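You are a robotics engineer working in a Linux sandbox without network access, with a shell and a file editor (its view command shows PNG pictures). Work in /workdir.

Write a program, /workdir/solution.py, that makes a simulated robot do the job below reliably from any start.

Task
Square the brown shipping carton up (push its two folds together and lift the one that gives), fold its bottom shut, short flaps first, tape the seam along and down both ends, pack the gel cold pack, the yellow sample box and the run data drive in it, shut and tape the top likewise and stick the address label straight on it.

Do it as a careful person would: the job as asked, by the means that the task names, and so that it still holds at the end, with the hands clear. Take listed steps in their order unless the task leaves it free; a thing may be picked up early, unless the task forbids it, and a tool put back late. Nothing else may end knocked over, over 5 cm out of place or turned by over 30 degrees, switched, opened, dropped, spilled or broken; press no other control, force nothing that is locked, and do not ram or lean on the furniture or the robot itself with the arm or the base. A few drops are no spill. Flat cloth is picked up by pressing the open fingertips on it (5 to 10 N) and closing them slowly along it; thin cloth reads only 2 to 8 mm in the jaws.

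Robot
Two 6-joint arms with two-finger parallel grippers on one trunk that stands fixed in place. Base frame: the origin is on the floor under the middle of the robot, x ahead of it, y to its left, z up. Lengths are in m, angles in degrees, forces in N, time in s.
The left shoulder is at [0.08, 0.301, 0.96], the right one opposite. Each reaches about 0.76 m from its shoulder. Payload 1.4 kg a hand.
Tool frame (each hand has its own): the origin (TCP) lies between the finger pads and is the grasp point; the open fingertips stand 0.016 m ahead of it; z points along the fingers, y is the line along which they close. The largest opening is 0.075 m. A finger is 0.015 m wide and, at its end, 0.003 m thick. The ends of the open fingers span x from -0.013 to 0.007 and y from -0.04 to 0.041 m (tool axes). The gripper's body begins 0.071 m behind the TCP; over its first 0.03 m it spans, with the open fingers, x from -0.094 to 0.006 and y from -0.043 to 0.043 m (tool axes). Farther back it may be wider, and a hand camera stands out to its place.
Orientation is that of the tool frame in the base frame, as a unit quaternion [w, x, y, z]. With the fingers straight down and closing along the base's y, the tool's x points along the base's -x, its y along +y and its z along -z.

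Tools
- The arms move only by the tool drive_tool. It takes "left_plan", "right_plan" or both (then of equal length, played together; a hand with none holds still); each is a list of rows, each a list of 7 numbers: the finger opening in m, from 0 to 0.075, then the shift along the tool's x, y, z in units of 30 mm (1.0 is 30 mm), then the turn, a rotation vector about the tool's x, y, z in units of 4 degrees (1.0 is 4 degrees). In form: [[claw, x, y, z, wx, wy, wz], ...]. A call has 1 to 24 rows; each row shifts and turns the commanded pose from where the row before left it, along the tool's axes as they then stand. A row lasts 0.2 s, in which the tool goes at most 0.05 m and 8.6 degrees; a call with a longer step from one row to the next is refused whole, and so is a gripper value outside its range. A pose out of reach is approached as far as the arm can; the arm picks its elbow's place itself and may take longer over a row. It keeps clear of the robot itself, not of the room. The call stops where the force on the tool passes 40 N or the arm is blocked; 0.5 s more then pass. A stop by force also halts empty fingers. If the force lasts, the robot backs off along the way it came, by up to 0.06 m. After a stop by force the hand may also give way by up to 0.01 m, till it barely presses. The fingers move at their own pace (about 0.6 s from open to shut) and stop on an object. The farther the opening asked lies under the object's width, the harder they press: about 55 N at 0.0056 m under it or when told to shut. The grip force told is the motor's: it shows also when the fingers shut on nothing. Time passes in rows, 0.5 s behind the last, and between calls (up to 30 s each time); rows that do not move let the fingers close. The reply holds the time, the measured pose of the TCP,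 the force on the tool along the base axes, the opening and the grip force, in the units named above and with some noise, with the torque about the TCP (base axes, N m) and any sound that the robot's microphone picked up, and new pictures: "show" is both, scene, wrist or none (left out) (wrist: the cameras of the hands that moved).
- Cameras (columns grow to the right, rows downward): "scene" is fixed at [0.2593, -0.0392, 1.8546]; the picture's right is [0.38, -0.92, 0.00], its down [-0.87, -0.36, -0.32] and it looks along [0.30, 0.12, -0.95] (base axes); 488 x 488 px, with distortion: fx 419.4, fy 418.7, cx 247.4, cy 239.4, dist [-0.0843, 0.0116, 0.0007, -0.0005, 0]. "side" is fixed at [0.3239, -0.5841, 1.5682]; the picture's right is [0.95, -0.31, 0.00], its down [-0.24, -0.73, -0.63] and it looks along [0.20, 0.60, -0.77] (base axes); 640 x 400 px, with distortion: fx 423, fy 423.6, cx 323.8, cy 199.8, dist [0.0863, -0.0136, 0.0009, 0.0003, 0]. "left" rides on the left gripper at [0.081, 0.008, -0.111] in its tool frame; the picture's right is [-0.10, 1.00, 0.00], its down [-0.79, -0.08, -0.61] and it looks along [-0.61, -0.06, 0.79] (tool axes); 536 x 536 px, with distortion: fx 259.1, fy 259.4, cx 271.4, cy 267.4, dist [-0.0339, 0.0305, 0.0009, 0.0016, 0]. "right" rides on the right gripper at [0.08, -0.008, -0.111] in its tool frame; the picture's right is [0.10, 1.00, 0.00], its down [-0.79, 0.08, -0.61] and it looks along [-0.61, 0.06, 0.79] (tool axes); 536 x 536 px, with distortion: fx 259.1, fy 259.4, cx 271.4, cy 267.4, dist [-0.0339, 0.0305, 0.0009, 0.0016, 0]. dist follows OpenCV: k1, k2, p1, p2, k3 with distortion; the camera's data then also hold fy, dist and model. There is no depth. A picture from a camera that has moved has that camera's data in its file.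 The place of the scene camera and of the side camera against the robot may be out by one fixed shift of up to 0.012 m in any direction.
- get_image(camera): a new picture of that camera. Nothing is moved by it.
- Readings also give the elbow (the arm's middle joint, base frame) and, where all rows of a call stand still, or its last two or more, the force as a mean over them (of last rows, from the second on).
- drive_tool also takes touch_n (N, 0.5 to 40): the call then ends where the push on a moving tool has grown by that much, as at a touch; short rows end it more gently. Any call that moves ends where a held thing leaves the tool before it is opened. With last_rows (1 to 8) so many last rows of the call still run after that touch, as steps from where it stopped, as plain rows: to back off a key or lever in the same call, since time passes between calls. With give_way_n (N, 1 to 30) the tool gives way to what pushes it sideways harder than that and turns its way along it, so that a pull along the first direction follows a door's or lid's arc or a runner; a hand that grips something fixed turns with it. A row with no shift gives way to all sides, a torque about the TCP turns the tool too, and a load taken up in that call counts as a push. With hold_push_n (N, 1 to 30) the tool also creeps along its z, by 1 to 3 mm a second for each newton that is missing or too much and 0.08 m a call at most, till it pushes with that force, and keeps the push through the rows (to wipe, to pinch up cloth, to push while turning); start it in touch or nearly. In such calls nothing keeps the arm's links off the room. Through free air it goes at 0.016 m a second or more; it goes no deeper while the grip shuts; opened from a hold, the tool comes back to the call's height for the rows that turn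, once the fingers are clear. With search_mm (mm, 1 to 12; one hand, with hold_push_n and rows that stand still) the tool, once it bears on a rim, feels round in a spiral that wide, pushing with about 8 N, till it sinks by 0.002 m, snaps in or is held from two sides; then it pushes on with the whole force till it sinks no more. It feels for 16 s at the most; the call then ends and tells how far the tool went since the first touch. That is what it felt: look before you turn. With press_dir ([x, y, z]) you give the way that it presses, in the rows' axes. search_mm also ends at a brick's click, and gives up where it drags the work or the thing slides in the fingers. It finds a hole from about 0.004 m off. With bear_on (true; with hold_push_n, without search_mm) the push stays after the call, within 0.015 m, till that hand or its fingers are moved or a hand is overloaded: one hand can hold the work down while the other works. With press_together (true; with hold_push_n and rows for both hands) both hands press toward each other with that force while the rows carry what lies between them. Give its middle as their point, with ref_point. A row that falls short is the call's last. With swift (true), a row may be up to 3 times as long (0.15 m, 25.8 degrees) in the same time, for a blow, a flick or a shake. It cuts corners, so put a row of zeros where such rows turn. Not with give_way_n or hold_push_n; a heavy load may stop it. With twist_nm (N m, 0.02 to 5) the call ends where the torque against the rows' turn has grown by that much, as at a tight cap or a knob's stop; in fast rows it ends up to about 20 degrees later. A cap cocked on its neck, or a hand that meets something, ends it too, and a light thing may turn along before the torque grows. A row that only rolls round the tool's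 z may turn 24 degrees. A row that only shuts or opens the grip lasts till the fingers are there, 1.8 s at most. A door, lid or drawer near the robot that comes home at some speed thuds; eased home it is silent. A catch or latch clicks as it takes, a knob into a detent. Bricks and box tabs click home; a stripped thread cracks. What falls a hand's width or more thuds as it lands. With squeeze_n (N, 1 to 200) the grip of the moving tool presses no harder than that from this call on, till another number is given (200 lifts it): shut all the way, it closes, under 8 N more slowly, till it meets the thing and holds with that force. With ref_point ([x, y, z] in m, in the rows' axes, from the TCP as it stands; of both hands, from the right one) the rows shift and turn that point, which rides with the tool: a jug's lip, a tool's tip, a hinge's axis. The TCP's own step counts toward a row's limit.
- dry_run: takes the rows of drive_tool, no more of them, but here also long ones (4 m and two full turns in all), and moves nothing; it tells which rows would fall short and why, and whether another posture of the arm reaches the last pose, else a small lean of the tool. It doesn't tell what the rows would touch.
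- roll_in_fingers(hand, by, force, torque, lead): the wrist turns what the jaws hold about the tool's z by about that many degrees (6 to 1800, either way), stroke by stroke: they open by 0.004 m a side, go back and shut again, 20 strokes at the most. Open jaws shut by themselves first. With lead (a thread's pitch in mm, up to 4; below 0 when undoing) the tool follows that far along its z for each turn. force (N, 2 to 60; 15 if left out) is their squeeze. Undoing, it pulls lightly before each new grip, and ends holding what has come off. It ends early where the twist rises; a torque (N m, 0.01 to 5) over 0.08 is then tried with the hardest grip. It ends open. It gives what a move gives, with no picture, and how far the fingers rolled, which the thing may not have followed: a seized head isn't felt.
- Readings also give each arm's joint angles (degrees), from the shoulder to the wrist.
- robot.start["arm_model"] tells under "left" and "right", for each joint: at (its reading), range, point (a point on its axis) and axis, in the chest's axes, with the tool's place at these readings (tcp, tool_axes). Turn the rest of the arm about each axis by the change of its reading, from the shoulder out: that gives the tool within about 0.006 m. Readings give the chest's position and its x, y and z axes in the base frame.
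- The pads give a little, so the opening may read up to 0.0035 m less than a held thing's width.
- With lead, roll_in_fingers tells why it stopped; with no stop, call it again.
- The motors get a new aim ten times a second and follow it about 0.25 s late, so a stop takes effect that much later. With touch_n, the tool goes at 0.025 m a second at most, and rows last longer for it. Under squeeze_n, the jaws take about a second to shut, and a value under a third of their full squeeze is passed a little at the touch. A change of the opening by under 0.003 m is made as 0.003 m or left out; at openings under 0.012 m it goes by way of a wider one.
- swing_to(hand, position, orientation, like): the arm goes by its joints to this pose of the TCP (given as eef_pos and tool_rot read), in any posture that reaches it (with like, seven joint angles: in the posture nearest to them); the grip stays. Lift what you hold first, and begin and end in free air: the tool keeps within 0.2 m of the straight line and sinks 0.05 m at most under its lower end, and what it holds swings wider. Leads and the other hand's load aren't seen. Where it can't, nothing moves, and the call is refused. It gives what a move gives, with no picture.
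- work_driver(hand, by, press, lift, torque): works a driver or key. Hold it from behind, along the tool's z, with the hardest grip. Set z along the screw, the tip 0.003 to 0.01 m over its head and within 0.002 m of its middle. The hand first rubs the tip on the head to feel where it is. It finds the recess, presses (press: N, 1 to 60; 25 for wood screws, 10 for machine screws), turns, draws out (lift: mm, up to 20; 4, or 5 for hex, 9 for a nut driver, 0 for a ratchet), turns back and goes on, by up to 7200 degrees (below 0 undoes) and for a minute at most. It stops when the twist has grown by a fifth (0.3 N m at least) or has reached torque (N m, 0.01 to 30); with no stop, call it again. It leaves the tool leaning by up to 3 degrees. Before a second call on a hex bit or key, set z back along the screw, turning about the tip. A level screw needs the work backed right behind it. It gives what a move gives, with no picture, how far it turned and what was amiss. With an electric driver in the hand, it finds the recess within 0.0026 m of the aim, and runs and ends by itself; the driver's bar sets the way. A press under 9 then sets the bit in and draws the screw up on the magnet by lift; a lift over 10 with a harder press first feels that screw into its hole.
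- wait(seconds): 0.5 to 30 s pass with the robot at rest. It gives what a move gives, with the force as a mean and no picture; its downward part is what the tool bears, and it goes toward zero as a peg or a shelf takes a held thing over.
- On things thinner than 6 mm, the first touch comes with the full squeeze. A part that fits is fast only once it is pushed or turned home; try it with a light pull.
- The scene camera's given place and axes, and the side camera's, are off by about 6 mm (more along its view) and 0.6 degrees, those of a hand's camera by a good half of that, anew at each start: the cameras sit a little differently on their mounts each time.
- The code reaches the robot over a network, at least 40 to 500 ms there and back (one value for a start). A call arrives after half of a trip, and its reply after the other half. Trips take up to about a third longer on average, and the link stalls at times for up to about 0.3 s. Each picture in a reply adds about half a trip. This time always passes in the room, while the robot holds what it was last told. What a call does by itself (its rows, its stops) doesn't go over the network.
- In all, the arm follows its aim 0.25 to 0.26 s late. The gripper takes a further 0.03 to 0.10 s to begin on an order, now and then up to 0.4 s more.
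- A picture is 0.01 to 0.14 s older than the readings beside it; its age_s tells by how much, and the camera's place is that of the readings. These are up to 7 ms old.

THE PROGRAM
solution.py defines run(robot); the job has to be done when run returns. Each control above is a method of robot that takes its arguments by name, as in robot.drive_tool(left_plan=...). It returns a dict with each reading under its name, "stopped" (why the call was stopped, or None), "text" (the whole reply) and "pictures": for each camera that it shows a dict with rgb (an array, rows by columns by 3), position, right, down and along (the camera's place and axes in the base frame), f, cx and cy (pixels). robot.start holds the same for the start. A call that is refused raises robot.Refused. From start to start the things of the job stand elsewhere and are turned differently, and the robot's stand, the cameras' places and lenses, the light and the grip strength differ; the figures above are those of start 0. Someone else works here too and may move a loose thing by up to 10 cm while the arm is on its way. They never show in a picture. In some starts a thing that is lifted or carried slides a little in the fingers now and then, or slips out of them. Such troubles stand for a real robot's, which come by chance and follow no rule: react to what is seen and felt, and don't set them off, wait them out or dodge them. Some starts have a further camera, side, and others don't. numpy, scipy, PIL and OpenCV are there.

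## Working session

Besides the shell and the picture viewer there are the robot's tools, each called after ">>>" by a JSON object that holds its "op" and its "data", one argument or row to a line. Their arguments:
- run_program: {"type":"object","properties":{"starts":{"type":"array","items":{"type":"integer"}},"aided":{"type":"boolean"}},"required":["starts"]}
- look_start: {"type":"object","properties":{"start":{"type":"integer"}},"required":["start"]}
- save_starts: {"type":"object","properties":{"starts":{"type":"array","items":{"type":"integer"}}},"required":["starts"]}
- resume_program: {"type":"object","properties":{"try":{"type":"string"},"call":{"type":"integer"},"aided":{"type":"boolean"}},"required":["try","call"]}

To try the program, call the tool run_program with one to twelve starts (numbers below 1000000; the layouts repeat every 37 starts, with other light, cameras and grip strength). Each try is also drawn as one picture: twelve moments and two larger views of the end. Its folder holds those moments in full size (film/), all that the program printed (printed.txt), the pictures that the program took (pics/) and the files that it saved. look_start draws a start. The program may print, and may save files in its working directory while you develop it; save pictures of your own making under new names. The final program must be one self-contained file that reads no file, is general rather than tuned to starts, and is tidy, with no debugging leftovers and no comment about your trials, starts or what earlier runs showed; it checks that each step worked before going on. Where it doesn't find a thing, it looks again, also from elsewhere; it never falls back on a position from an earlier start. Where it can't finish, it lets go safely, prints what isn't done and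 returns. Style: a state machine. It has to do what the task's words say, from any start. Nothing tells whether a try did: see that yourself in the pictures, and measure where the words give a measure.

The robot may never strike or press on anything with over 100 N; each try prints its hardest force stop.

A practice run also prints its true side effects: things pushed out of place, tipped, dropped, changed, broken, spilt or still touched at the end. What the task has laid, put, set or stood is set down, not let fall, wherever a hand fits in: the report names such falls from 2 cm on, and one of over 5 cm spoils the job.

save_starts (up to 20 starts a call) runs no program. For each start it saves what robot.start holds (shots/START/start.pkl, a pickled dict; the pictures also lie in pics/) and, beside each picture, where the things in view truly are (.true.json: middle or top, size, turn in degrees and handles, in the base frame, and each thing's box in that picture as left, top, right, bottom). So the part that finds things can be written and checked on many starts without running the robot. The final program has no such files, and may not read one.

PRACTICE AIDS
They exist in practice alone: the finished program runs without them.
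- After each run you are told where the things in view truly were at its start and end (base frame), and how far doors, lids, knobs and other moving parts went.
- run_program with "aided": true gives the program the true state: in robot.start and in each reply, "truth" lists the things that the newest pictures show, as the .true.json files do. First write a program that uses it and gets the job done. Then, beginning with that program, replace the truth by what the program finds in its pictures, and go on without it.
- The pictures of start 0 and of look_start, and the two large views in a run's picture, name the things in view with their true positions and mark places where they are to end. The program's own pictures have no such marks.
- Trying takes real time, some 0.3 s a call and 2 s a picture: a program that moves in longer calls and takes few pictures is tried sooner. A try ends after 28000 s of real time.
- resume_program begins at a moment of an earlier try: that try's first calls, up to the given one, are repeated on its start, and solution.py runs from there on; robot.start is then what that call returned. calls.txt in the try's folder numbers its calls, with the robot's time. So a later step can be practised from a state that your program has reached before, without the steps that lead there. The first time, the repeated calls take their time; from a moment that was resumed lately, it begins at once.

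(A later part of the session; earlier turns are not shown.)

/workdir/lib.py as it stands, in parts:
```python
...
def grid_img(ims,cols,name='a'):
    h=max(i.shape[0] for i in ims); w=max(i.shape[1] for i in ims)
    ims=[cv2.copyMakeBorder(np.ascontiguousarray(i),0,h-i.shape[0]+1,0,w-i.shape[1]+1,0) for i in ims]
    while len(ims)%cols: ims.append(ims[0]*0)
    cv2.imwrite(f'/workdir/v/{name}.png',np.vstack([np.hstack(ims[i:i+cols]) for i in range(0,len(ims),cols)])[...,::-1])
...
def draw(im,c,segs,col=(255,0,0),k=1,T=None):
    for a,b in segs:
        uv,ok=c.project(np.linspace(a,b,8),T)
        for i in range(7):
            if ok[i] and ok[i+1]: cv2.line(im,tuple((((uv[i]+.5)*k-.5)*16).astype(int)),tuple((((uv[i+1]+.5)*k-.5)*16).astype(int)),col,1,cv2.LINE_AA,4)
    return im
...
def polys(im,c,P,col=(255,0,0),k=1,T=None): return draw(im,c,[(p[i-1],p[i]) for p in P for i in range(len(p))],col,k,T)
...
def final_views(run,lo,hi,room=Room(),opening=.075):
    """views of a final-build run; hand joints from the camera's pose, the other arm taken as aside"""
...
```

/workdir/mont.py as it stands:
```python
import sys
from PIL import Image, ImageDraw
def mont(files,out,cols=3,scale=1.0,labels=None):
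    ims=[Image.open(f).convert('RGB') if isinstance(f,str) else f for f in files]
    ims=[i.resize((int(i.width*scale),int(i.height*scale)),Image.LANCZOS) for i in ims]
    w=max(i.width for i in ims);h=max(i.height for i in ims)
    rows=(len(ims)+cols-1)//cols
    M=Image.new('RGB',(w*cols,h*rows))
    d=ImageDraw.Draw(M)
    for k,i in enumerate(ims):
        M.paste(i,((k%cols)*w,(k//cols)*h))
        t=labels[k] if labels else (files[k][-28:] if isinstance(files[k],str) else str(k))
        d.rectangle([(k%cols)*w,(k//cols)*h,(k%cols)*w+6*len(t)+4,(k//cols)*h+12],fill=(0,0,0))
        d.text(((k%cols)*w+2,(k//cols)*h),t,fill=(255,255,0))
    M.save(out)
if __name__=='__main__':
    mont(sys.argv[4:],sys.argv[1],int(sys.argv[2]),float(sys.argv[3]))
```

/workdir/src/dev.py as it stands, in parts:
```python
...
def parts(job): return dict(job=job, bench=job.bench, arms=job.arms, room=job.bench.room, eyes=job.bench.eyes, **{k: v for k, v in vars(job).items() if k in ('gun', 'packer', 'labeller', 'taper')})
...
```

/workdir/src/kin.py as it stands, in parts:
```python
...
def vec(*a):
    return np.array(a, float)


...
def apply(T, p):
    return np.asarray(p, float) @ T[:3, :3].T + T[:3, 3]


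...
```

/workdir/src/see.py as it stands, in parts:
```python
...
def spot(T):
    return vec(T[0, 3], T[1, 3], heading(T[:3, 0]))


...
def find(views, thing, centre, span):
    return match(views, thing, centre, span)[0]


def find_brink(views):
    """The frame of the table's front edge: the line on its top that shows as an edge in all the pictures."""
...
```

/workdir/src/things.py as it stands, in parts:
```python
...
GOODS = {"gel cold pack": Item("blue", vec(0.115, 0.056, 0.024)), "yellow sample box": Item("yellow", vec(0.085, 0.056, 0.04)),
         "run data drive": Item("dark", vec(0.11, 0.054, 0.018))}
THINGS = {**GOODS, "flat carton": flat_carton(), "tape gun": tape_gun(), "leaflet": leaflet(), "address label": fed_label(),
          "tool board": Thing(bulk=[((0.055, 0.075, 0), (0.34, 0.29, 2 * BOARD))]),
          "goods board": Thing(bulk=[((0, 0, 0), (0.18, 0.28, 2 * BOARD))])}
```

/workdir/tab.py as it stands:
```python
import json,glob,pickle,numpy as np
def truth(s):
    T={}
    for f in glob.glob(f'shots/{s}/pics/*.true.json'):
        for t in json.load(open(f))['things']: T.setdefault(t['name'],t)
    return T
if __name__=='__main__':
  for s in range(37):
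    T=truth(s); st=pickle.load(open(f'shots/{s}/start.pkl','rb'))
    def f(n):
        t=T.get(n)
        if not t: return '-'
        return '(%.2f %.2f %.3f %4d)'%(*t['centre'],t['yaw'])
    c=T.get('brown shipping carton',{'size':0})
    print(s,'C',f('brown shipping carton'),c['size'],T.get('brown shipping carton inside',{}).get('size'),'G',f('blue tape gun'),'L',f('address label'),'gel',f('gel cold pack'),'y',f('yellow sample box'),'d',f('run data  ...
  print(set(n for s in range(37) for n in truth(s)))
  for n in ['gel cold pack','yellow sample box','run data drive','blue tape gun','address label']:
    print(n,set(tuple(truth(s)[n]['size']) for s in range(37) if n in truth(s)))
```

View /workdir/v/a.png

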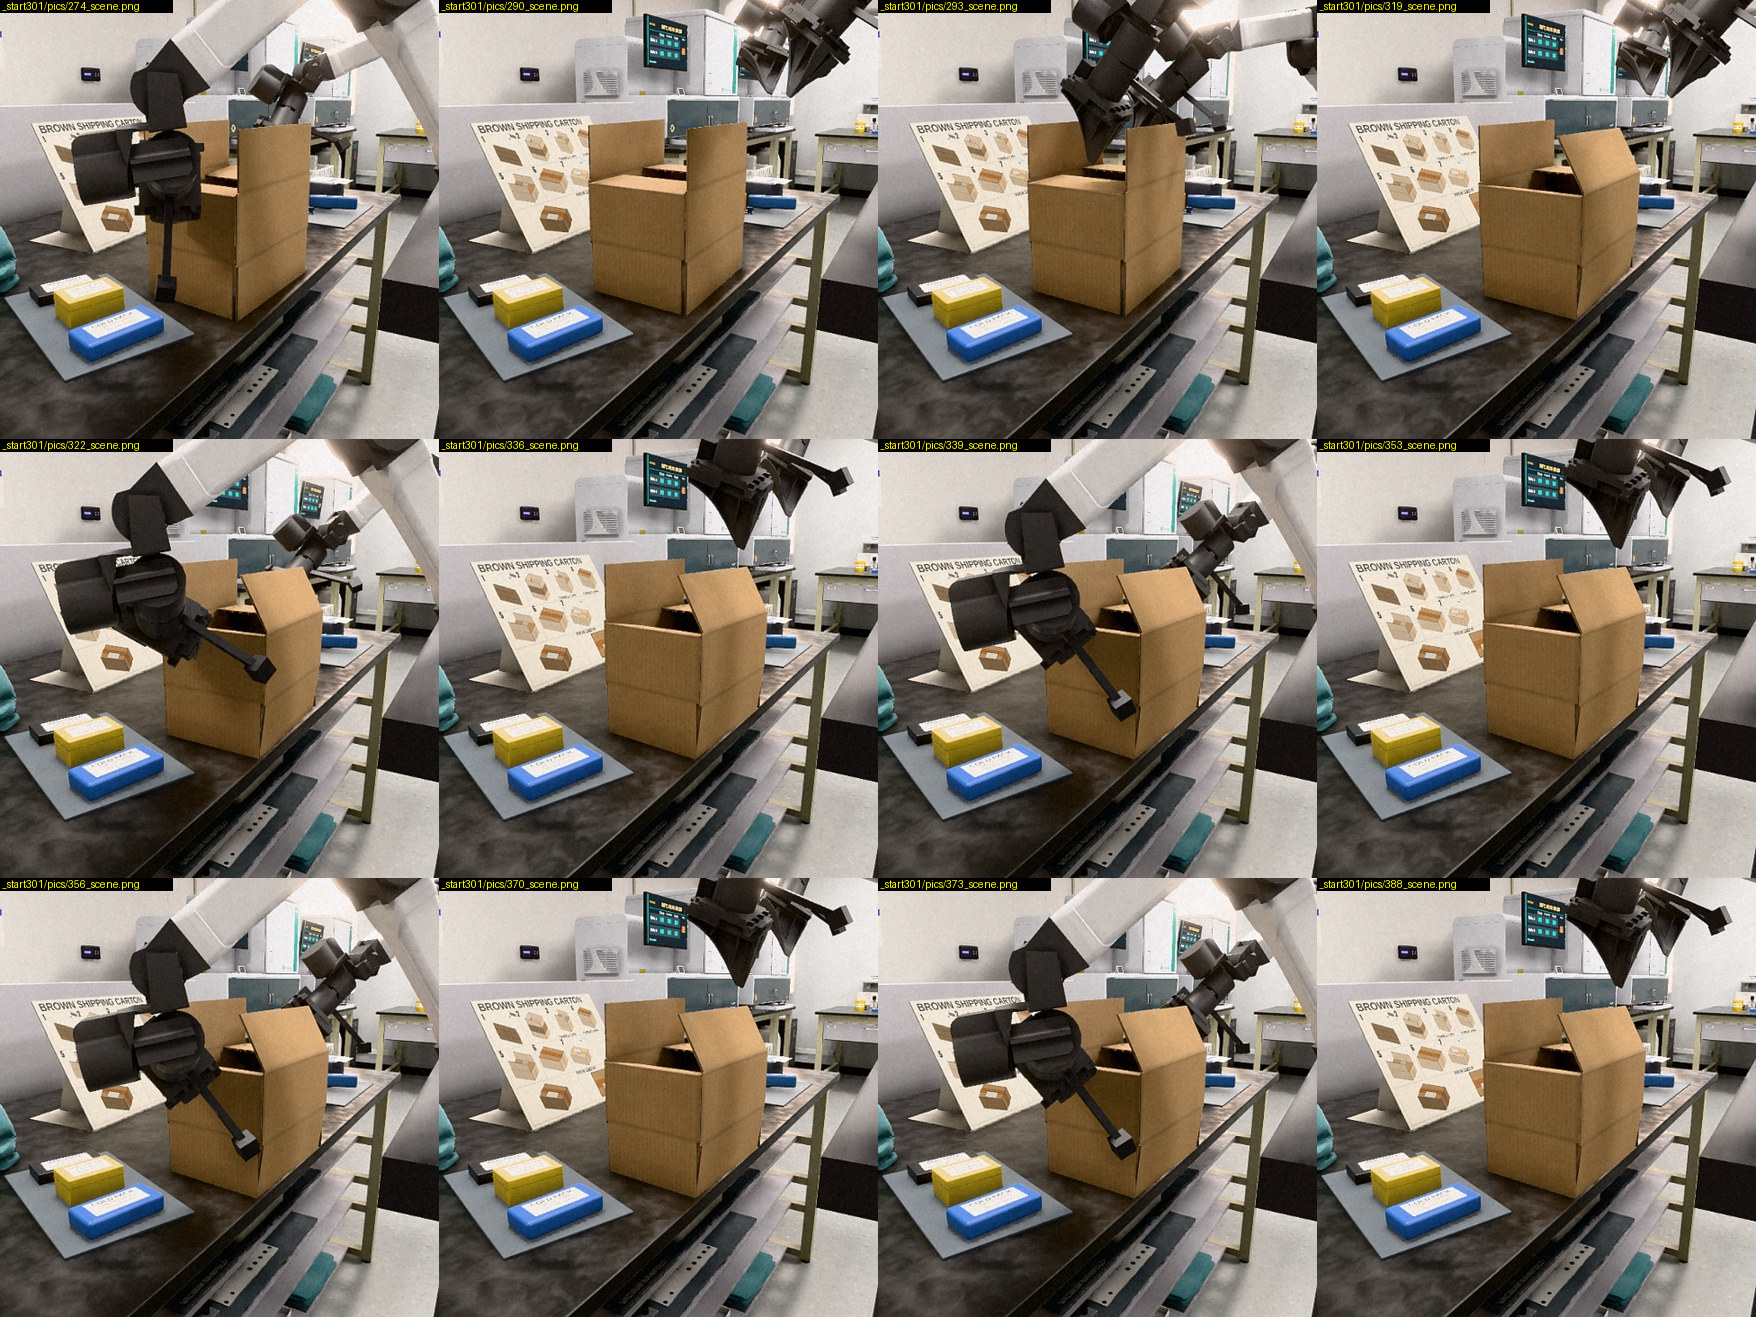

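```bash
cd /workdir; P=runs/123_start301/pics; python3 mont.py v/a.png 4 0.75 $P/234_side.png $P/271_side.png $P/275_side.png $P/291_side.png $P/294_side.png $P/320_side.png $P/323_side.png $P/337_side.png $P/340_side.png $P/354_side.png $P/341_left.png $P/342_right.png; cat lib.py | head -120
```

```text
import os
def log(*a): pass
for f in open('/workdir/src/order').read().split(): exec(compile(open('/workdir/src/'+f).read(),f,'exec'))
import pickle,glob,json
np.set_printoptions(precision=3,suppress=True,linewidth=200)
def pk(run,i): return pickle.load(open(glob.glob(f'/workdir/runs/{run}*/p{int(i):03d}_*.pkl')[0],'rb'))
from tab import truth
def start(s): return pickle.load(open(f'/workdir/shots/{s}/start.pkl','rb'))
def grid_img(ims,cols,name='a'):
    h=max(i.shape[0] for i in ims); w=max(i.shape[1] for i in ims)
    ims=[cv2.copyMakeBorder(np.ascontiguousarray(i),0,h-i.shape[0]+1,0,w-i.shape[1]+1,0) for i in ims]
    while len(ims)%cols: ims.append(ims[0]*0)
    cv2.imwrite(f'/workdir/v/{name}.png',np.vstack([np.hstack(ims[i:i+cols]) for i in range(0,len(ims),cols)])[...,::-1])
def tag(im,t): im=np.ascontiguousarray(im); cv2.putText(im,str(t),(3,14),0,.5,(255,255,0),1); return im
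def cam(run,i):
    d=pk(run,i); f=glob.glob(f'/workdir/runs/{run}*/p{int(i):03d}_*.png')[0]; d['rgb']=cv2.imread(f)[...,::-1].copy(); return Camera(d),d
def cuboid(T,size):
    P=apply(T,np.array([(x,y,z) for x in(-.5,.5) for y in(-.5,.5) for z in(-.5,.5)])*size)
    return [(P[i],P[j]) for i in range(8) for j in range(i) if bin(i^j).count('1')==1]
def draw(im,c,segs,col=(255,0,0),k=1,T=None):
    for a,b in segs:
        uv,ok=c.project(np.linspace(a,b,8),T)
        for i in range(7):
            if ok[i] and ok[i+1]: cv2.line(im,tuple((((uv[i]+.5)*k-.5)*16).astype(int)),tuple((((uv[i+1]+.5)*k-.5)*16).astype(int)),col,1,cv2.LINE_AA,4)
    return im
def flat_frame(T):
    g=lambda n:T.get('brown shipping carton '+n,T.get(n))
    c=np.array(T['brown shipping carton']['centre']); w=g('back wall')
    yaw=heading(c-w['pivot'])-90 if w else T['brown shipping carton']['yaw']+90
    return pose(vec(*c[:2],0.74),rz(yaw))
def gun_frame(T):
    t=T['blue tape gun']; return pose(t['handles'][0], rz(heading(np.array(t['centre']) - t['handles'][0]) - 10.5))
def sample(c,P,image=None):
    uv,seen=c.project(P); uv=uv.astype(np.float32); return cv2.remap(c.rgb if image is None else image,uv[...,0],uv[...,1],cv2.INTER_LINEAR),seen
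def start_views(s,names=('scene','side'),room=Room()):
    st=start(s); V=[]
    for n in names:
        c=Camera(st['pictures'][n],n)
        for k in SIDES:
            b=room.balls(k,ik(k,read_pose(st,k),AS_READ)[0],.075); c.hide(b[0][0],b[1]+.004)
        V.append(c)
    return V
def polys(im,c,P,col=(255,0,0),k=1,T=None): return draw(im,c,[(p[i-1],p[i]) for p in P for i in range(len(p))],col,k,T)
def true_spot(T,n):
    if n=='flat carton': return spot(flat_frame(T)) if 'brown shipping carton' in T else None
    if n=='tape gun': return spot(gun_frame(T)) if 'blue tape gun' in T else None
    if n in T: return vec(*T[n]['centre'][:2],T[n]['yaw']+90*(n=='address label'))
def run_views(run,ids=None,room=Room()):
    V=[]
    for f in sorted(glob.glob(f'/workdir/runs/{run}/p[0-9]*.pkl') or glob.glob(f'/workdir/runs/{run}_*/p[0-9]*.pkl')):
        i=int(f.split('/')[-1][1:4]); n=f.split('_')[-1][:-4]
        if ids is not None and i not in ids: continue
        d=pickle.load(open(f,'rb')); d['rgb']=cv2.imread(f[:-3]+'png')[...,::-1].copy(); q=both(lambda k:ik(k,read_pose(d['r'],k),AS_READ)[0])
        c=Camera(d,n,q.get(n)); c.i=i; c.d=d
        if 'faults' in d: FAULTS.update(d['faults']); c.T=c.place(d['mount'][n]); room.load=d['load']
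        for k in SIDES: b=room.balls(k,q[k],d['r'][k+'_grip_width']); c.hide(b[0][0],b[1]+(.001 if k==n else .006))
        V.append(c)
    return V
def bare_eyes(names=('scene','side')):
    e=Eyes.__new__(Eyes); e.fixed=list(names); e.mount={n:np.zeros(6) for n in (*names,*SIDES)}; FAULTS.update(both(lambda k:np.zeros(12))); return e
def tri(V,px):
    A=np.zeros((3,3)); b=np.zeros(3)
    for v,p in zip(V,px): d=v.rays(vec(*p)); M=np.eye(3)-np.outer(d,d); A+=M; b+=M@v.T[:3,3]
    return np.linalg.solve(A,b)
def why(room,side,T,op=0,other=None,skip=(),touch=('carton','table')):
    q,m=ik(side,T); c,r=room.balls(side,q,op); N=['tip']*2+['fin']*2+['fb']*4+['body']*4+['motor','cam','brk']+['load']*len(room.load[side])+['m5','wrist','pitch','elbow','fore','fore','fore','up','up','up','sh']; o=[]
    for n in room.blocks:
        if n.startswith(skip): continue
        R=Room(); R.blocks={n:room.blocks[n]}; g=(R.distance(c[0])-r)[:-1]
        if n.startswith(touch): g[:4]=1
        o.append((round(float(g.min()),3),n,N[g.argmin()]))
    o.append((round(float(apart((c[:,:-10],r[:-10]),(c[:,-3:],r[-3:]+.02))[0]),3),'own'))
    if other is not None: o.append((round(float(apart(shy((c,r)),shy(other))[0]),3),'other'))
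    return q.round(),round(m),sorted(o)[:2]
def job_at(run,n,pic=None):
    """Job restored from a snapshot, readings of a picture (else the told joints)"""
    class R: start=start(0)
    job=Job(R); d,f,_=pickle.load(open(sorted(glob.glob(f'/workdir/runs/{run}*/s{n:04d}_*.pk'),key=os.path.getmtime)[-1],'rb')); FAULTS.update(f)
    P=dict(job=job,bench=job.bench,arms=job.arms,room=job.bench.room,eyes=job.bench.eyes,**{k:v for k,v in vars(job).items() if k in('gun','packer','labeller','taper')})
    for m,o in P.items():
        for k,v in d.get(m,{}).items(): setattr(o,k,globals()[v[1]](*v[2]) if isinstance(v,tuple) and len(v)==3 and isinstance(v[0],str) else v)
    a=job.arms; a.reply=pk(run,pic)['r'] if pic else {**a.reply,**{k+'_joint angles':np.insert(a.told[k],2,0) for k in SIDES},**{k+'_grip_width':a.claw[k] for k in SIDES}}
    return job
import re
def sees(run):
    """(last picture id, carton, share, truth text) of the last fit for each look"""
    o={}
    for l in open(glob.glob(f'/workdir/runs/{run}*/log.txt')[0]):
        m=re.match(r'SEE p(\d+) (\w+) (\[.*?\]) (\[.*?\]) ([\d.]+) \|(.*)',l)
        if m: o[int(m[1])]=(int(m[1]),globals()[m[2]](np.array(eval(m[3])),eval(m[4])),float(m[5]),m[6])
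    return list(o.values())
def bare_views(run,ids,room=Room()):
    V=run_views(run,ids)
    for v in V:
        v.clear[:]=True; r=v.d['r']
        for k in SIDES: b=room.balls(k,ik(k,read_pose(r,k),AS_READ)[0],r[k+'_grip_width']); v.hide(b[0][0],b[1]+(.001 if k==v.name else .006))
    return V
def final_views(run,lo,hi,room=Room(),opening=.075):
    """views of a final-build run; hand joints from the camera's pose, the other arm taken as aside"""
    V=[]; st=start(0)
    for f in sorted(glob.glob(f'/workdir/runs/{run}/pics/*.png')):
        i,n=f.split('/')[-1][:-4].split('_'); i=int(i)
        if not lo<=i<=hi: continue
        d=json.load(open(f[:-3]+'json')); d['rgb']=cv2.imread(f)[...,::-1].copy(); q=both(lambda k:ik(k,aside(k),AS_READ)[0])
        if n in SIDES: q[n]=ik(n,Camera(d).T@inv(inv(read_pose(st,n))@Camera(st['pictures'][n]).T),AS_READ)[0]
        c=Camera(d,n,q.get(n)); c.i=i
        for k in SIDES: b=room.balls(k,q[k],opening); c.hide(b[0][0],b[1]+(.001 if k==n else .006))
        V.append(c)
    return V
```

View /workdir/v/a.png

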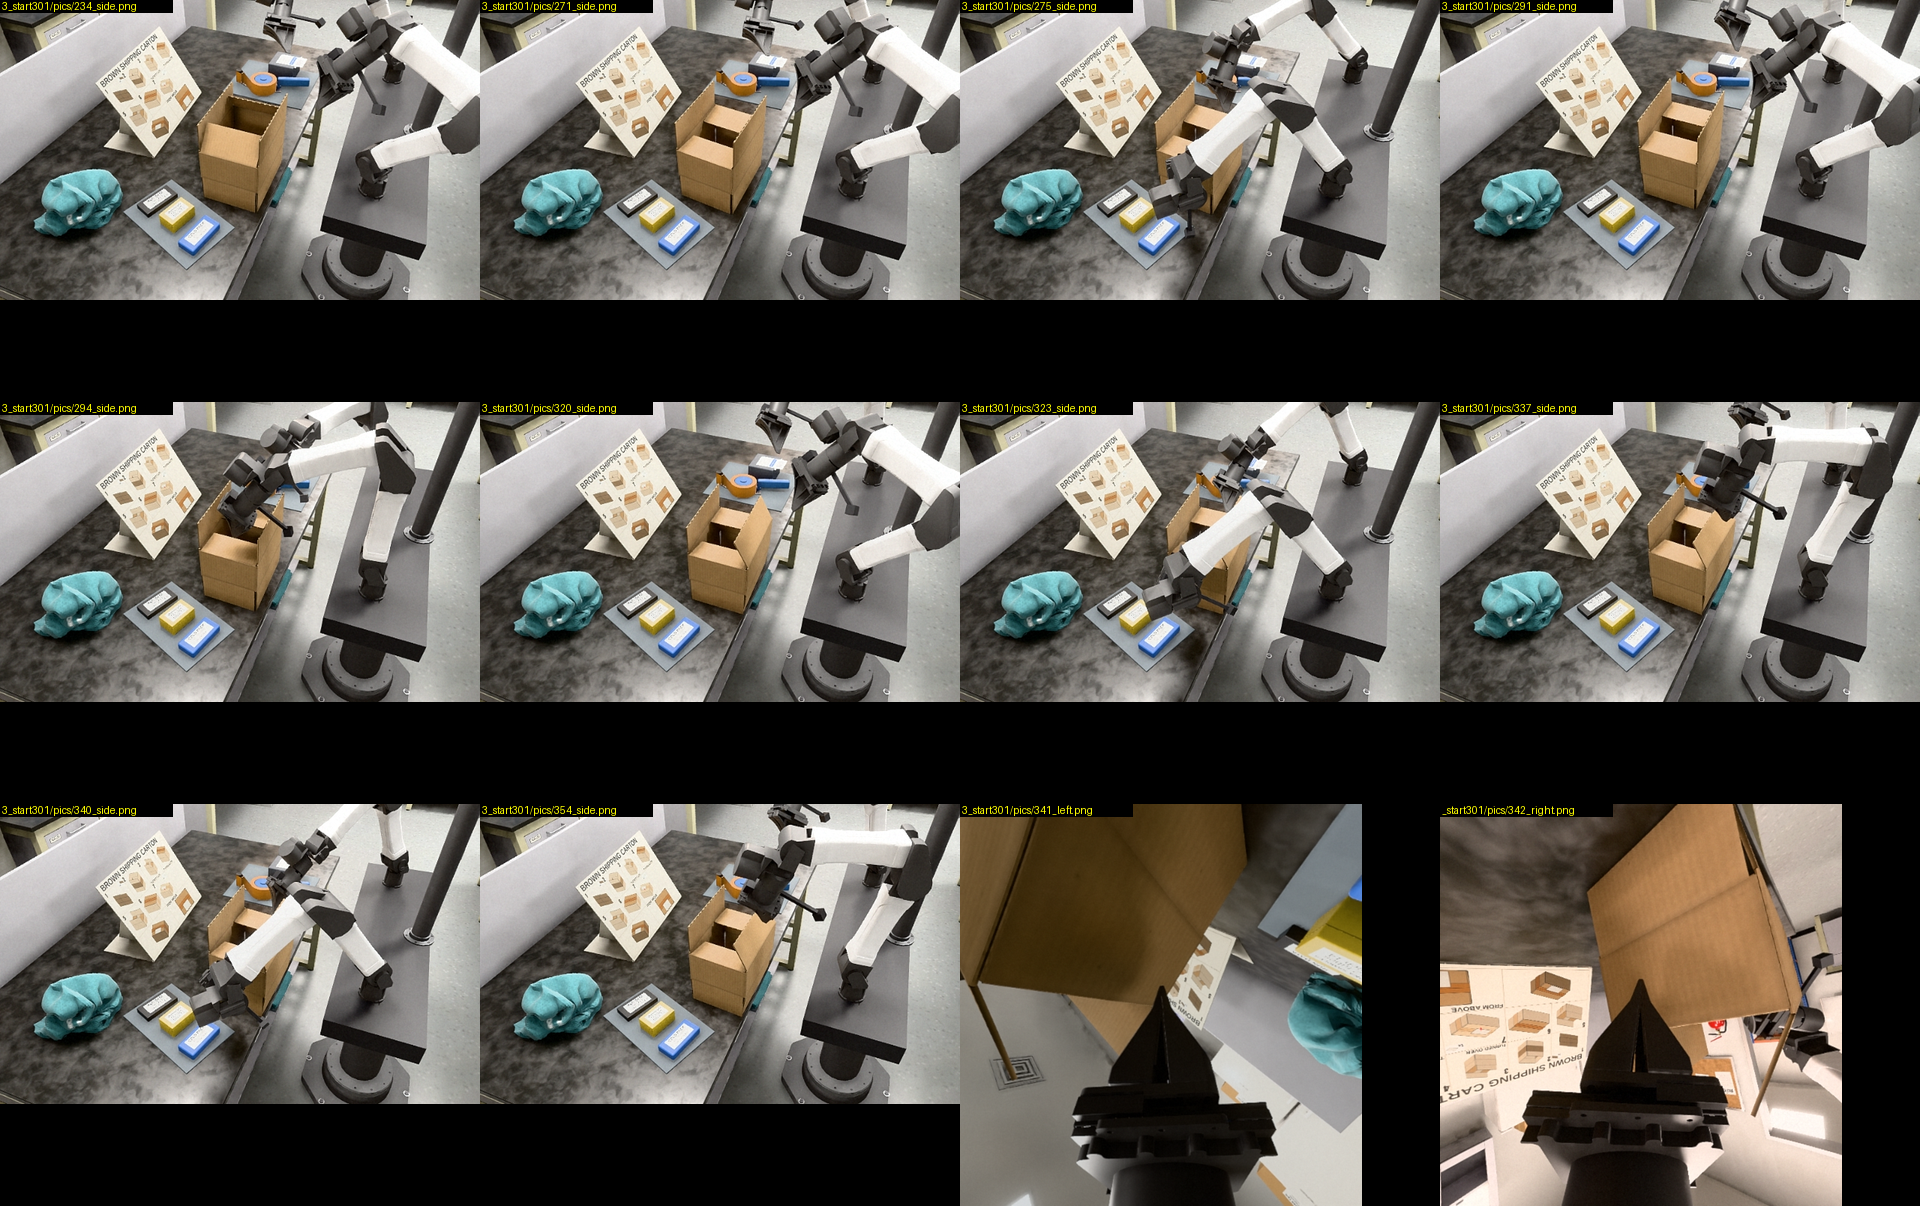

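```bash
cd /workdir; cat src/things.py src/see.py; ls runs/123_start301/pics | grep png | head -50 | tr '\n' ' '
```

```text
# A thing in its frame on the table: points with their colours, polygons whose silhouette is the border of a colour, how finely
# (m, degrees) it has to be searched for, the least score that counts as found, and the blocks (middle, size) that fill it.
Thing = namedtuple("Thing", "marks parts grain least bulk", defaults=[None] * 5)
BOARD, LABEL_HEIGHT = 0.005, 0.081


def rectangle(x0, x1, y0, y1, z):
    return np.array([[(x0, y0, z), (x1, y0, z), (x1, y1, z), (x0, y1, z)]])


def plate(length, width, z):
    return rectangle(-length / 2, length / 2, -width / 2, width / 2, z)


def disc(x, y, z, radius):
    return np.array([[(x + radius * cos(a), y + radius * sin(a), z) for a in range(0, 360, 18)]])


def prism(top, foot):
    """The upright faces under a polygon."""
    a, b = top[0], np.roll(top[0], -1, 0)
    return np.stack([a, b, b * (1, 1, 0) + foot * UP, a * (1, 1, 0) + foot * UP], 1)


def solid(top, foot):
    return np.concatenate([top, prism(top, foot)])


def around(polygons, count=4):
    return outline(polygons, count)[:, 0]


def flat_carton():
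    """The frame is that of the front wall, which lies underneath; the left wall and the back wall lie on top."""
    panels = np.concatenate([rectangle(-0.051, 0.051, -0.291, -0.05, 0), rectangle(-0.051, 0.051, -0.05, 0.121, 0),
                             rectangle(-0.1372, 0.1372, -0.2876, -0.0527, 0), rectangle(-0.1335, 0.1335, -0.0472, 0.1173, 0)])
    panels[..., 2] = 0.0137 - 0.035 * np.maximum(panels[..., 1] + 0.05, 0)
    marks = [("lit card", around(rectangle(-0.12, 0.12, -0.275, 0.105, 0.012), 8)),
             ("lit card", around(rectangle(-0.06, 0.06, -0.2, 0.03, 0.012))),
             ("plain", around(rectangle(-0.16, 0.16, -0.31, 0.14, 0.005), 8))]
    return Thing(marks, [("lit card", panels)], (0.03, 12), 0.6)


class Item(namedtuple("Item", "colour size face_up foot ground least", defaults=(True, BOARD, "grey", 0.5))):
    """A thing to be packed, as it lies: a block with a white label on its face."""

    grain = 0.012, 20

    @property
    def marks(self):
        length, width, top = self.size + self.foot * UP
        return [(self.colour, around(plate(length - 0.014, width - 0.01, top))),
                ("white" if self.face_up else self.colour, around(plate(0.62 * length, 0.5 * width, top), 3)),
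                (self.ground, around(plate(length + 0.04, width + 0.025, BOARD), 3))]

    @property
    def parts(self):
        length, width, top = self.size + self.foot * UP
        label = [("white", plate(0.71 * length, 0.0375, top + 0.001))] if self.face_up else []
        return label + [(self.colour, solid(plate(length - 0.004, width - 0.002, top), self.foot))]

    @property
    def bulk(self):
        return [((0, 0, self.foot + self.size[2] / 2), self.size)]

    def tumbled(self):
        """Face down, on its side and on its end; in the last two, its face looks along y, one way or the other."""
        return [self._replace(size=self.size[order], face_up=False) for order in ([0, 1, 2], [0, 2, 1], [1, 2, 0])]

    def upended(self):
        return self.size[2] > self.size[1]


def tape_gun():
    """The frame lies under the middle of the handle, with x toward the nose."""
    hub, handle = disc(0.13, 0.027, 0.0595, 0.0375), rectangle(-0.059, 0.069, -0.01, 0.01, 0.0505)
    marks = [("blue", around(disc(0.13, 0.027, 0.059, 0.027))), ("orange", around(disc(0.13, 0.027, 0.058, 0.046))),
             ("blue", around(rectangle(-0.05, 0.06, -0.004, 0.004, 0.05)))]
    bulk = [((0.005, 0, 0.034), (0.13, 0.024, 0.035)), ((0.13, 0.027, 0.034), (0.1, 0.1, 0.058)),
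            ((0.21, -0.02, 0.034), (0.08, 0.05, 0.058))]
    return Thing(marks, [("blue", hub), ("blue", solid(handle, 0.019))], (0.015, 12), 0.42, bulk)


def address_label(height, ground):
    marks = [("white", around(rectangle(0.012, 0.05, -0.032, 0.032, height))), ("white", around(plate(0.107, 0.069, height))),
             ("blue", around(rectangle(-0.009, 0.001, -0.028, 0.028, height))),
             (ground, around(rectangle(-0.015, 0.07, -0.048, 0.048, height))[:12])]
    return Thing(marks, [("white", plate(0.114, 0.076, height))], (0.01, 15), 0.45)


def fed_label():
    """The label on its feeder."""
    bulk = [((0.026, 0, 0.042), (0.12, 0.12, 0.078)), ((0, 0, LABEL_HEIGHT), (0.114, 0.076, 0.002))]
    return address_label(LABEL_HEIGHT, "dark")._replace(bulk=bulk)


def laid_label(sign):
    """The label on the shut carton, known only by the side that lies off the glossy tape."""
    label = address_label(0.105, "card")
    return label._replace(marks=[(colour, points[sign * points[:, 1] > -0.012]) for colour, points in label.marks])


def leaflet():
    """The frame lies at the middle of the foot of the printed face, which leans back along x."""
    leaning = np.array([(0.54, 0, 1), (0, 1, 0), (0, 0, 0)])
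    sheet, plan = rectangle(0, 0.265, -0.21, 0.21, 0), rectangle(0.01, 0.07, -0.148, -0.053, 0)
    drawings = np.array([(0.192, 0.154, 0), (0.19, 0.051, 0), (0.212, -0.152, 0), (0.123, 0.053, 0), (0.037, 0.079, 0),
                         (0.045, -0.065, 0), (0.045, -0.134, 0)])
    marks = [("paper", around(rectangle(0.008, 0.257, -0.202, 0.202, 0), 6) @ leaning), ("card", drawings @ leaning),
             ("dark", around(rectangle(-0.02, -0.008, -0.23, 0.23, 0), 6))]
    bulk = [((0.1 + 0.012 * i, 0, 0.022 + 0.044 * i), (0.19 - 0.024 * i, 0.42, 0.044)) for i in range(6)]
    return Thing(marks, [("paper", sheet @ leaning), ("card", plan @ leaning)], (0.015, 6), 0.5, bulk)


GOODS = {"gel cold pack": Item("blue", vec(0.115, 0.056, 0.024)), "yellow sample box": Item("yellow", vec(0.085, 0.056, 0.04)),
         "run data drive": Item("dark", vec(0.11, 0.054, 0.018))}
THINGS = {**GOODS, "flat carton": flat_carton(), "tape gun": tape_gun(), "leaflet": leaflet(), "address label": fed_label(),
          "tool board": Thing(bulk=[((0.055, 0.075, 0), (0.34, 0.29, 2 * BOARD))]),
          "goods board": Thing(bulk=[((0, 0, 0), (0.18, 0.28, 2 * BOARD))])}


def on_table(x):
    return pose((x[0], x[1], TABLE), rz(x[2]))


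def frames(spots):
    return poses(spots * (1, 1, 0) + TABLE * UP, spins(2, spots[:, 2]))


def spot(T):
    return vec(T[0, 3], T[1, 3], heading(T[:3, 0]))


def showing(views, colour, points):
    """For each point, how much of a colour the pictures show there, and how many of them show the point."""
    total = count = 0
    for view in views:
        uv, seen = view.project(points)
        total, count = total + seen * view.like(colour)[view.index(uv)], count + seen
    return (total + 0.1) / (count + 0.3), count


def changed(before, after, colour, polygons):
    """Whether a colour has come or gone within these polygons between two looks of the fixed cameras."""
    old, new = np.hstack([np.array([a.like(colour), b.like(colour)])[:, a.cover(polygons) & a.clear & b.clear]
                          for a, b in zip(before, after)])
    return (np.abs(new - old) > 0.6).sum() > 0.05 * np.maximum(old, new).sum() + 5


def search(views, marks, centre, span, grain):
    """The spot on the table within a span round a centre where a thing's marks best meet their colours."""
    random, grain = np.random.default_rng(0), vec(grain[0], *grain)
    X = centre + span * random.uniform(-1, 1, (int(np.prod(2 * np.asarray(span) / grain + 1)) + 100, 3))
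    for shrink in (0.7, 0.5, 0.3, 0.15, 0.07, 0):
        R, places = spins(2, X[:, 2]).transpose(0, 2, 1), X[:, None] * (1, 1, 0) + TABLE * UP
        shares = [showing(views, colour, points @ R + places)[0].mean(1) for colour, points in marks]
        score = np.exp(np.log(shares).mean(0))
        best = X[np.argsort(-score)[:30]]
        X = np.vstack([best, np.repeat(best, 12, 0) + random.normal(0, shrink, (360, 3)) * np.minimum(grain, span)])
    return best[0], score.max()


def outline(polygons, count=8):
    """Samples along the sides of polygons: for each the point, one a little along and one a little inside."""
    sides = (np.roll(polygons, -1, 1) - polygons)[:, :, None]
    count = max(1, 4 * count // polygons.shape[1])
    p = polygons[:, :, None] + sides * ((np.arange(count) + 0.5) / count)[:, None]
    return np.stack([p, p + 0.01 * sides, p + 0.01 * (polygons.mean(1)[:, None, None] - p)], 3).reshape(-1, 3, 3)


def find_edges(view, T, colour, polygons, reach):
    """Where a colour ends near the silhouette of polygons: which samples, their pixels, normals and weights."""
    uv, seen = view.project(outline(polygons), T)
    normal = (uv[:, 1] - uv[:, 0])[:, ::-1] * (1, -1)
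    normal *= -np.sign(((uv[:, 2] - uv[:, 0]) * normal).sum(1, keepdims=True))
    normal /= np.linalg.norm(normal, axis=1, keepdims=True) + 1e-9
    which = np.flatnonzero(seen[:, 0] & ~view.cover(polygons, T)[view.index(uv[:, 0] + 2.2 * normal)])
    uv, normal, t = uv[which, 0], normal[which], np.arange(-reach - 3, reach + 4)
    if not len(which):
        return which, uv, normal, np.zeros(0)
    grid = (uv[:, None] + normal[:, None] * t[:, None]).astype(np.float32)
    strip = cv2.remap(view.rgb, grid[..., 0], grid[..., 1], cv2.INTER_LINEAR, borderMode=cv2.BORDER_REPLICATE)
    like, slope = likeness(strip, colour), np.linalg.norm(np.gradient(strip.astype(float), axis=1), axis=2)
    contrast = np.maximum((like[:, :-6] + like[:, 1:-5]) / 2 - np.minimum(like[:, 5:-1], like[:, 6:]), 0)
    score = contrast * slope[:, 3:-3] * np.exp(-0.7 * (t[3:-3] / reach) ** 2) * view.clear[view.index(grid[:, 6:])]
    rows, best = np.arange(len(uv)), score.argmax(1)
    before, peak, after = (slope[rows, best + k] for k in (2, 3, 4))
    shift = best - reach + np.clip((after - before) / (2 * np.maximum(2 * peak - before - after, 1e-3)), -1, 1)
    weight = (contrast[rows, best] > 0.25) * np.clip(score[rows, best] / 8 - 0.2, 0, 1)
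    return which, uv + normal * shift[:, None], normal, weight


def fit_edges(scene, x, spread, reaches):
    """Bend unknowns, each within about its spread, till silhouettes lie on the pictures' edges.

    scene(x) lists (view, its pose, colour, polygons). Gives the unknowns, the doubt left in each, and the share of
    the visible silhouettes that lies on an edge.
    """
    middle, spread = np.array(x, float), np.asarray(spread, float)
    x = middle.copy()

    def misses(x):
        return np.concatenate([((view.project(outline(polygons)[which, 0], T)[0] - pixels) * normal).sum(1)
                               for (view, T, _, polygons), (which, pixels, normal, _) in zip(scene(x), found)])

    for reach in reaches:
        found = [find_edges(*entry, reach) for entry in scene(x)]
        weight, miss = np.concatenate([edges[3] for edges in found]), misses(x)
        J = np.column_stack([misses(x + d) - miss for d in np.diag(spread * 1e-3)]) * 1e3
        step, scale = np.zeros(len(x)), max(1.0, reach / 5)
        for _ in range(6):
            w = weight / (scale ** 2 + (miss + J @ step) ** 2) / 3
            step = np.linalg.solve(J.T * w @ J + np.eye(len(x)), (middle - x) / spread - J.T * w @ miss)
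        x, miss = x + step * spread, miss + J @ step
    doubt = np.sqrt(np.diag(np.linalg.inv(J.T * w @ J + np.eye(len(x))))) * spread
    return x, doubt, ((weight > 0) & (np.abs(miss) < 2.5)).sum() / max(len(miss), 1)


def match(views, thing, centre, span):
    """The frame on the table of a thing that lies within a span round a spot, and the share of its outline seen; or None and 0."""
    x, score = search(views, thing.marks, centre, span, thing.grain)
    x, doubt, share = fit_edges(lambda x: [(view, view.T, colour, apply(on_table(x), polygons))
                                           for view in views for colour, polygons in thing.parts],
                                x, (0.01, 0.01, 6), (9, 8, 5, 4, 3))
    find.last = x, score, doubt, share #D
    return (on_table(x), share) if score > thing.least and share > 0.3 else (None, 0)


def find(views, thing, centre, span):
    return match(views, thing, centre, span)[0]


def find_brink(views):
    """The frame of the table's front edge: the line on its top that shows as an edge in all the pictures."""
    X = np.array([(x, 0, yaw) for x in np.arange(0.14, 0.44, 0.004) for yaw in np.arange(-12, 12.1, 0.75)])
    pairs = np.array([[(x, y, 0) for y in np.arange(-0.5, 0.5, 0.025)] for x in (-0.006, 0.006)])
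    points = np.array([apply(on_table(x), pairs) for x in X])
    total, count = 0, 100
    for view in views:
        uv, seen = view.project(points)
        grey = np.log(cv2.GaussianBlur(view.rgb.mean(2), (0, 0), 1) + 15)[view.index(uv)]
        seen = (seen & (view.like("card")[view.index(uv)] < 0.3)).all(1)
        total, count = total + (seen * np.minimum(np.abs(grey[:, 0] - grey[:, 1]), 0.4)).sum(1), count + seen.sum(1)
    find_brink.last = (total / count).max(), np.median(total / count) #D
    return on_table(X[np.argmax(total / count)])
000_left.png 000_right.png 000_scene.png 000_side.png 003_left.png 004_right.png 007_scene.png 008_side.png 010_left.png 013_left.png 016_left.png 018_left.png 021_left.png 023_left.png 029_right.png 031_right.png 034_right.png 036_right.png 040_right.png 042_right.png 045_scene.png 046_side.png 049_left.png 050_right.png 052_left.png 055_right.png 059_right.png 063_right.png 066_scene.png 067_side.png 068_left.png 069_right.png 074_left.png 075_right.png 076_scene.png 077_side.png 079_scene.png 080_side.png 081_left.png 082_right.png 087_left.png 088_right.png 089_scene.png 090_side.png 092_scene.png 093_side.png 094_left.png 095_right.png 100_left.png 101_right.png 
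```

```bash
cd /workdir; cat > t.py <<'E'
from lib import *
run='123_start301'
V=final_views(run,3,46); V=[v for v in V if v.i not in (7,8)]
B=find_brink(V); print(spot(B),find_brink.last)
W=final_views(run,45,63)
fixed=[v for v in W if v.i in(45,46)]; near=[v for v in W if v.i in(49,50)]
F=find(fixed+near,THINGS['leaflet'],vec(0.7,0.1,0),vec(0.2,0.3,35)); print(spot(F),find.last)
ims=[]
for v in fixed+near:
    im=v.rgb.copy(); draw(im,v,[(apply(B,(0,-.5,0)),apply(B,(0,.5,0)))],(255,0,0)); polys(im,v,apply(F,THINGS['leaflet'].parts[0][1]),(0,255,0)); ims.append(im)
for names,ids,c,sp in ((list(GOODS),[52],vec(0.45,0.5,0),vec(.3,.3,90)),(["tape gun","address label"],[55,59,63],vec(0.42,-0.36,0),vec(.27,.3,50))):
  for i in ids:
    near=[v for v in W if v.i==i]; im=near[0].rgb.copy()
    for n in names:
        F=find(fixed+near,THINGS[n],c,sp); print(i,n,None if F is None else spot(F),find.last)
        if F is not None: polys(im,near[0],apply(F,THINGS[n].parts[0][1]),(0,255,0))
    ims.append(im)
grid_img(ims,4)
E
./p t.py
```

```text
[0.32 0.   0.  ] (np.float64(0.21451186406848846), np.float64(0.06801162882908504))
[0.766 0.087 2.697] (array([0.766, 0.087, 2.697]), np.float64(0.8659469113350511), array([0.001, 0.001, 0.363]), np.float64(0.5327868852459017))
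52 gel cold pack [ 0.472  0.539 77.024] (array([ 0.472,  0.539, 77.024]), np.float64(0.698655577080922), array([0.   , 0.   , 0.906]), np.float64(0.6475644699140402))
52 yellow sample box [ 0.562  0.499 77.198] (array([ 0.562,  0.499, 77.198]), np.float64(0.5572235902127672), array([0.001, 0.   , 1.804]), np.float64(0.5867052023121387))
52 run data drive None (array([ 0.735,  0.272, 66.3  ]), np.float64(0.6606036879100504), array([0.002, 0.002, 2.894]), np.float64(0.14560439560439561))
55 tape gun [ 0.423 -0.247 10.938] (array([ 0.423, -0.247, 10.938]), np.float64(0.5481773648016368), array([0.001, 0.   , 0.441]), np.float64(0.6074766355140186))
55 address label None (array([  0.349,  -0.26 , -68.032]), np.float64(0.49057536972948634), array([0.003, 0.006, 2.192]), np.float64(0.29411764705882354))
59 tape gun [ 0.392 -0.263 12.607] (array([ 0.392, -0.263, 12.607]), np.float64(0.4737339447788713), array([0.001, 0.001, 0.478]), np.float64(0.3935483870967742))
59 address label None (array([  0.141,  -0.534, -24.04 ]), np.float64(0.4588714516409616), array([0.01, 0.01, 6.  ]), np.float64(0.0))
63 tape gun [ 0.423 -0.247 10.935] (array([ 0.423, -0.247, 10.935]), np.float64(0.5320939965012776), array([0.001, 0.   , 0.459]), np.float64(0.6074766355140186))
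63 address label [  0.35   -0.254 -71.314] (array([  0.35 ,  -0.254, -71.314]), np.float64(0.5371862693160285), array([0.002, 0.002, 2.668]), np.float64(0.3235294117647059))
```

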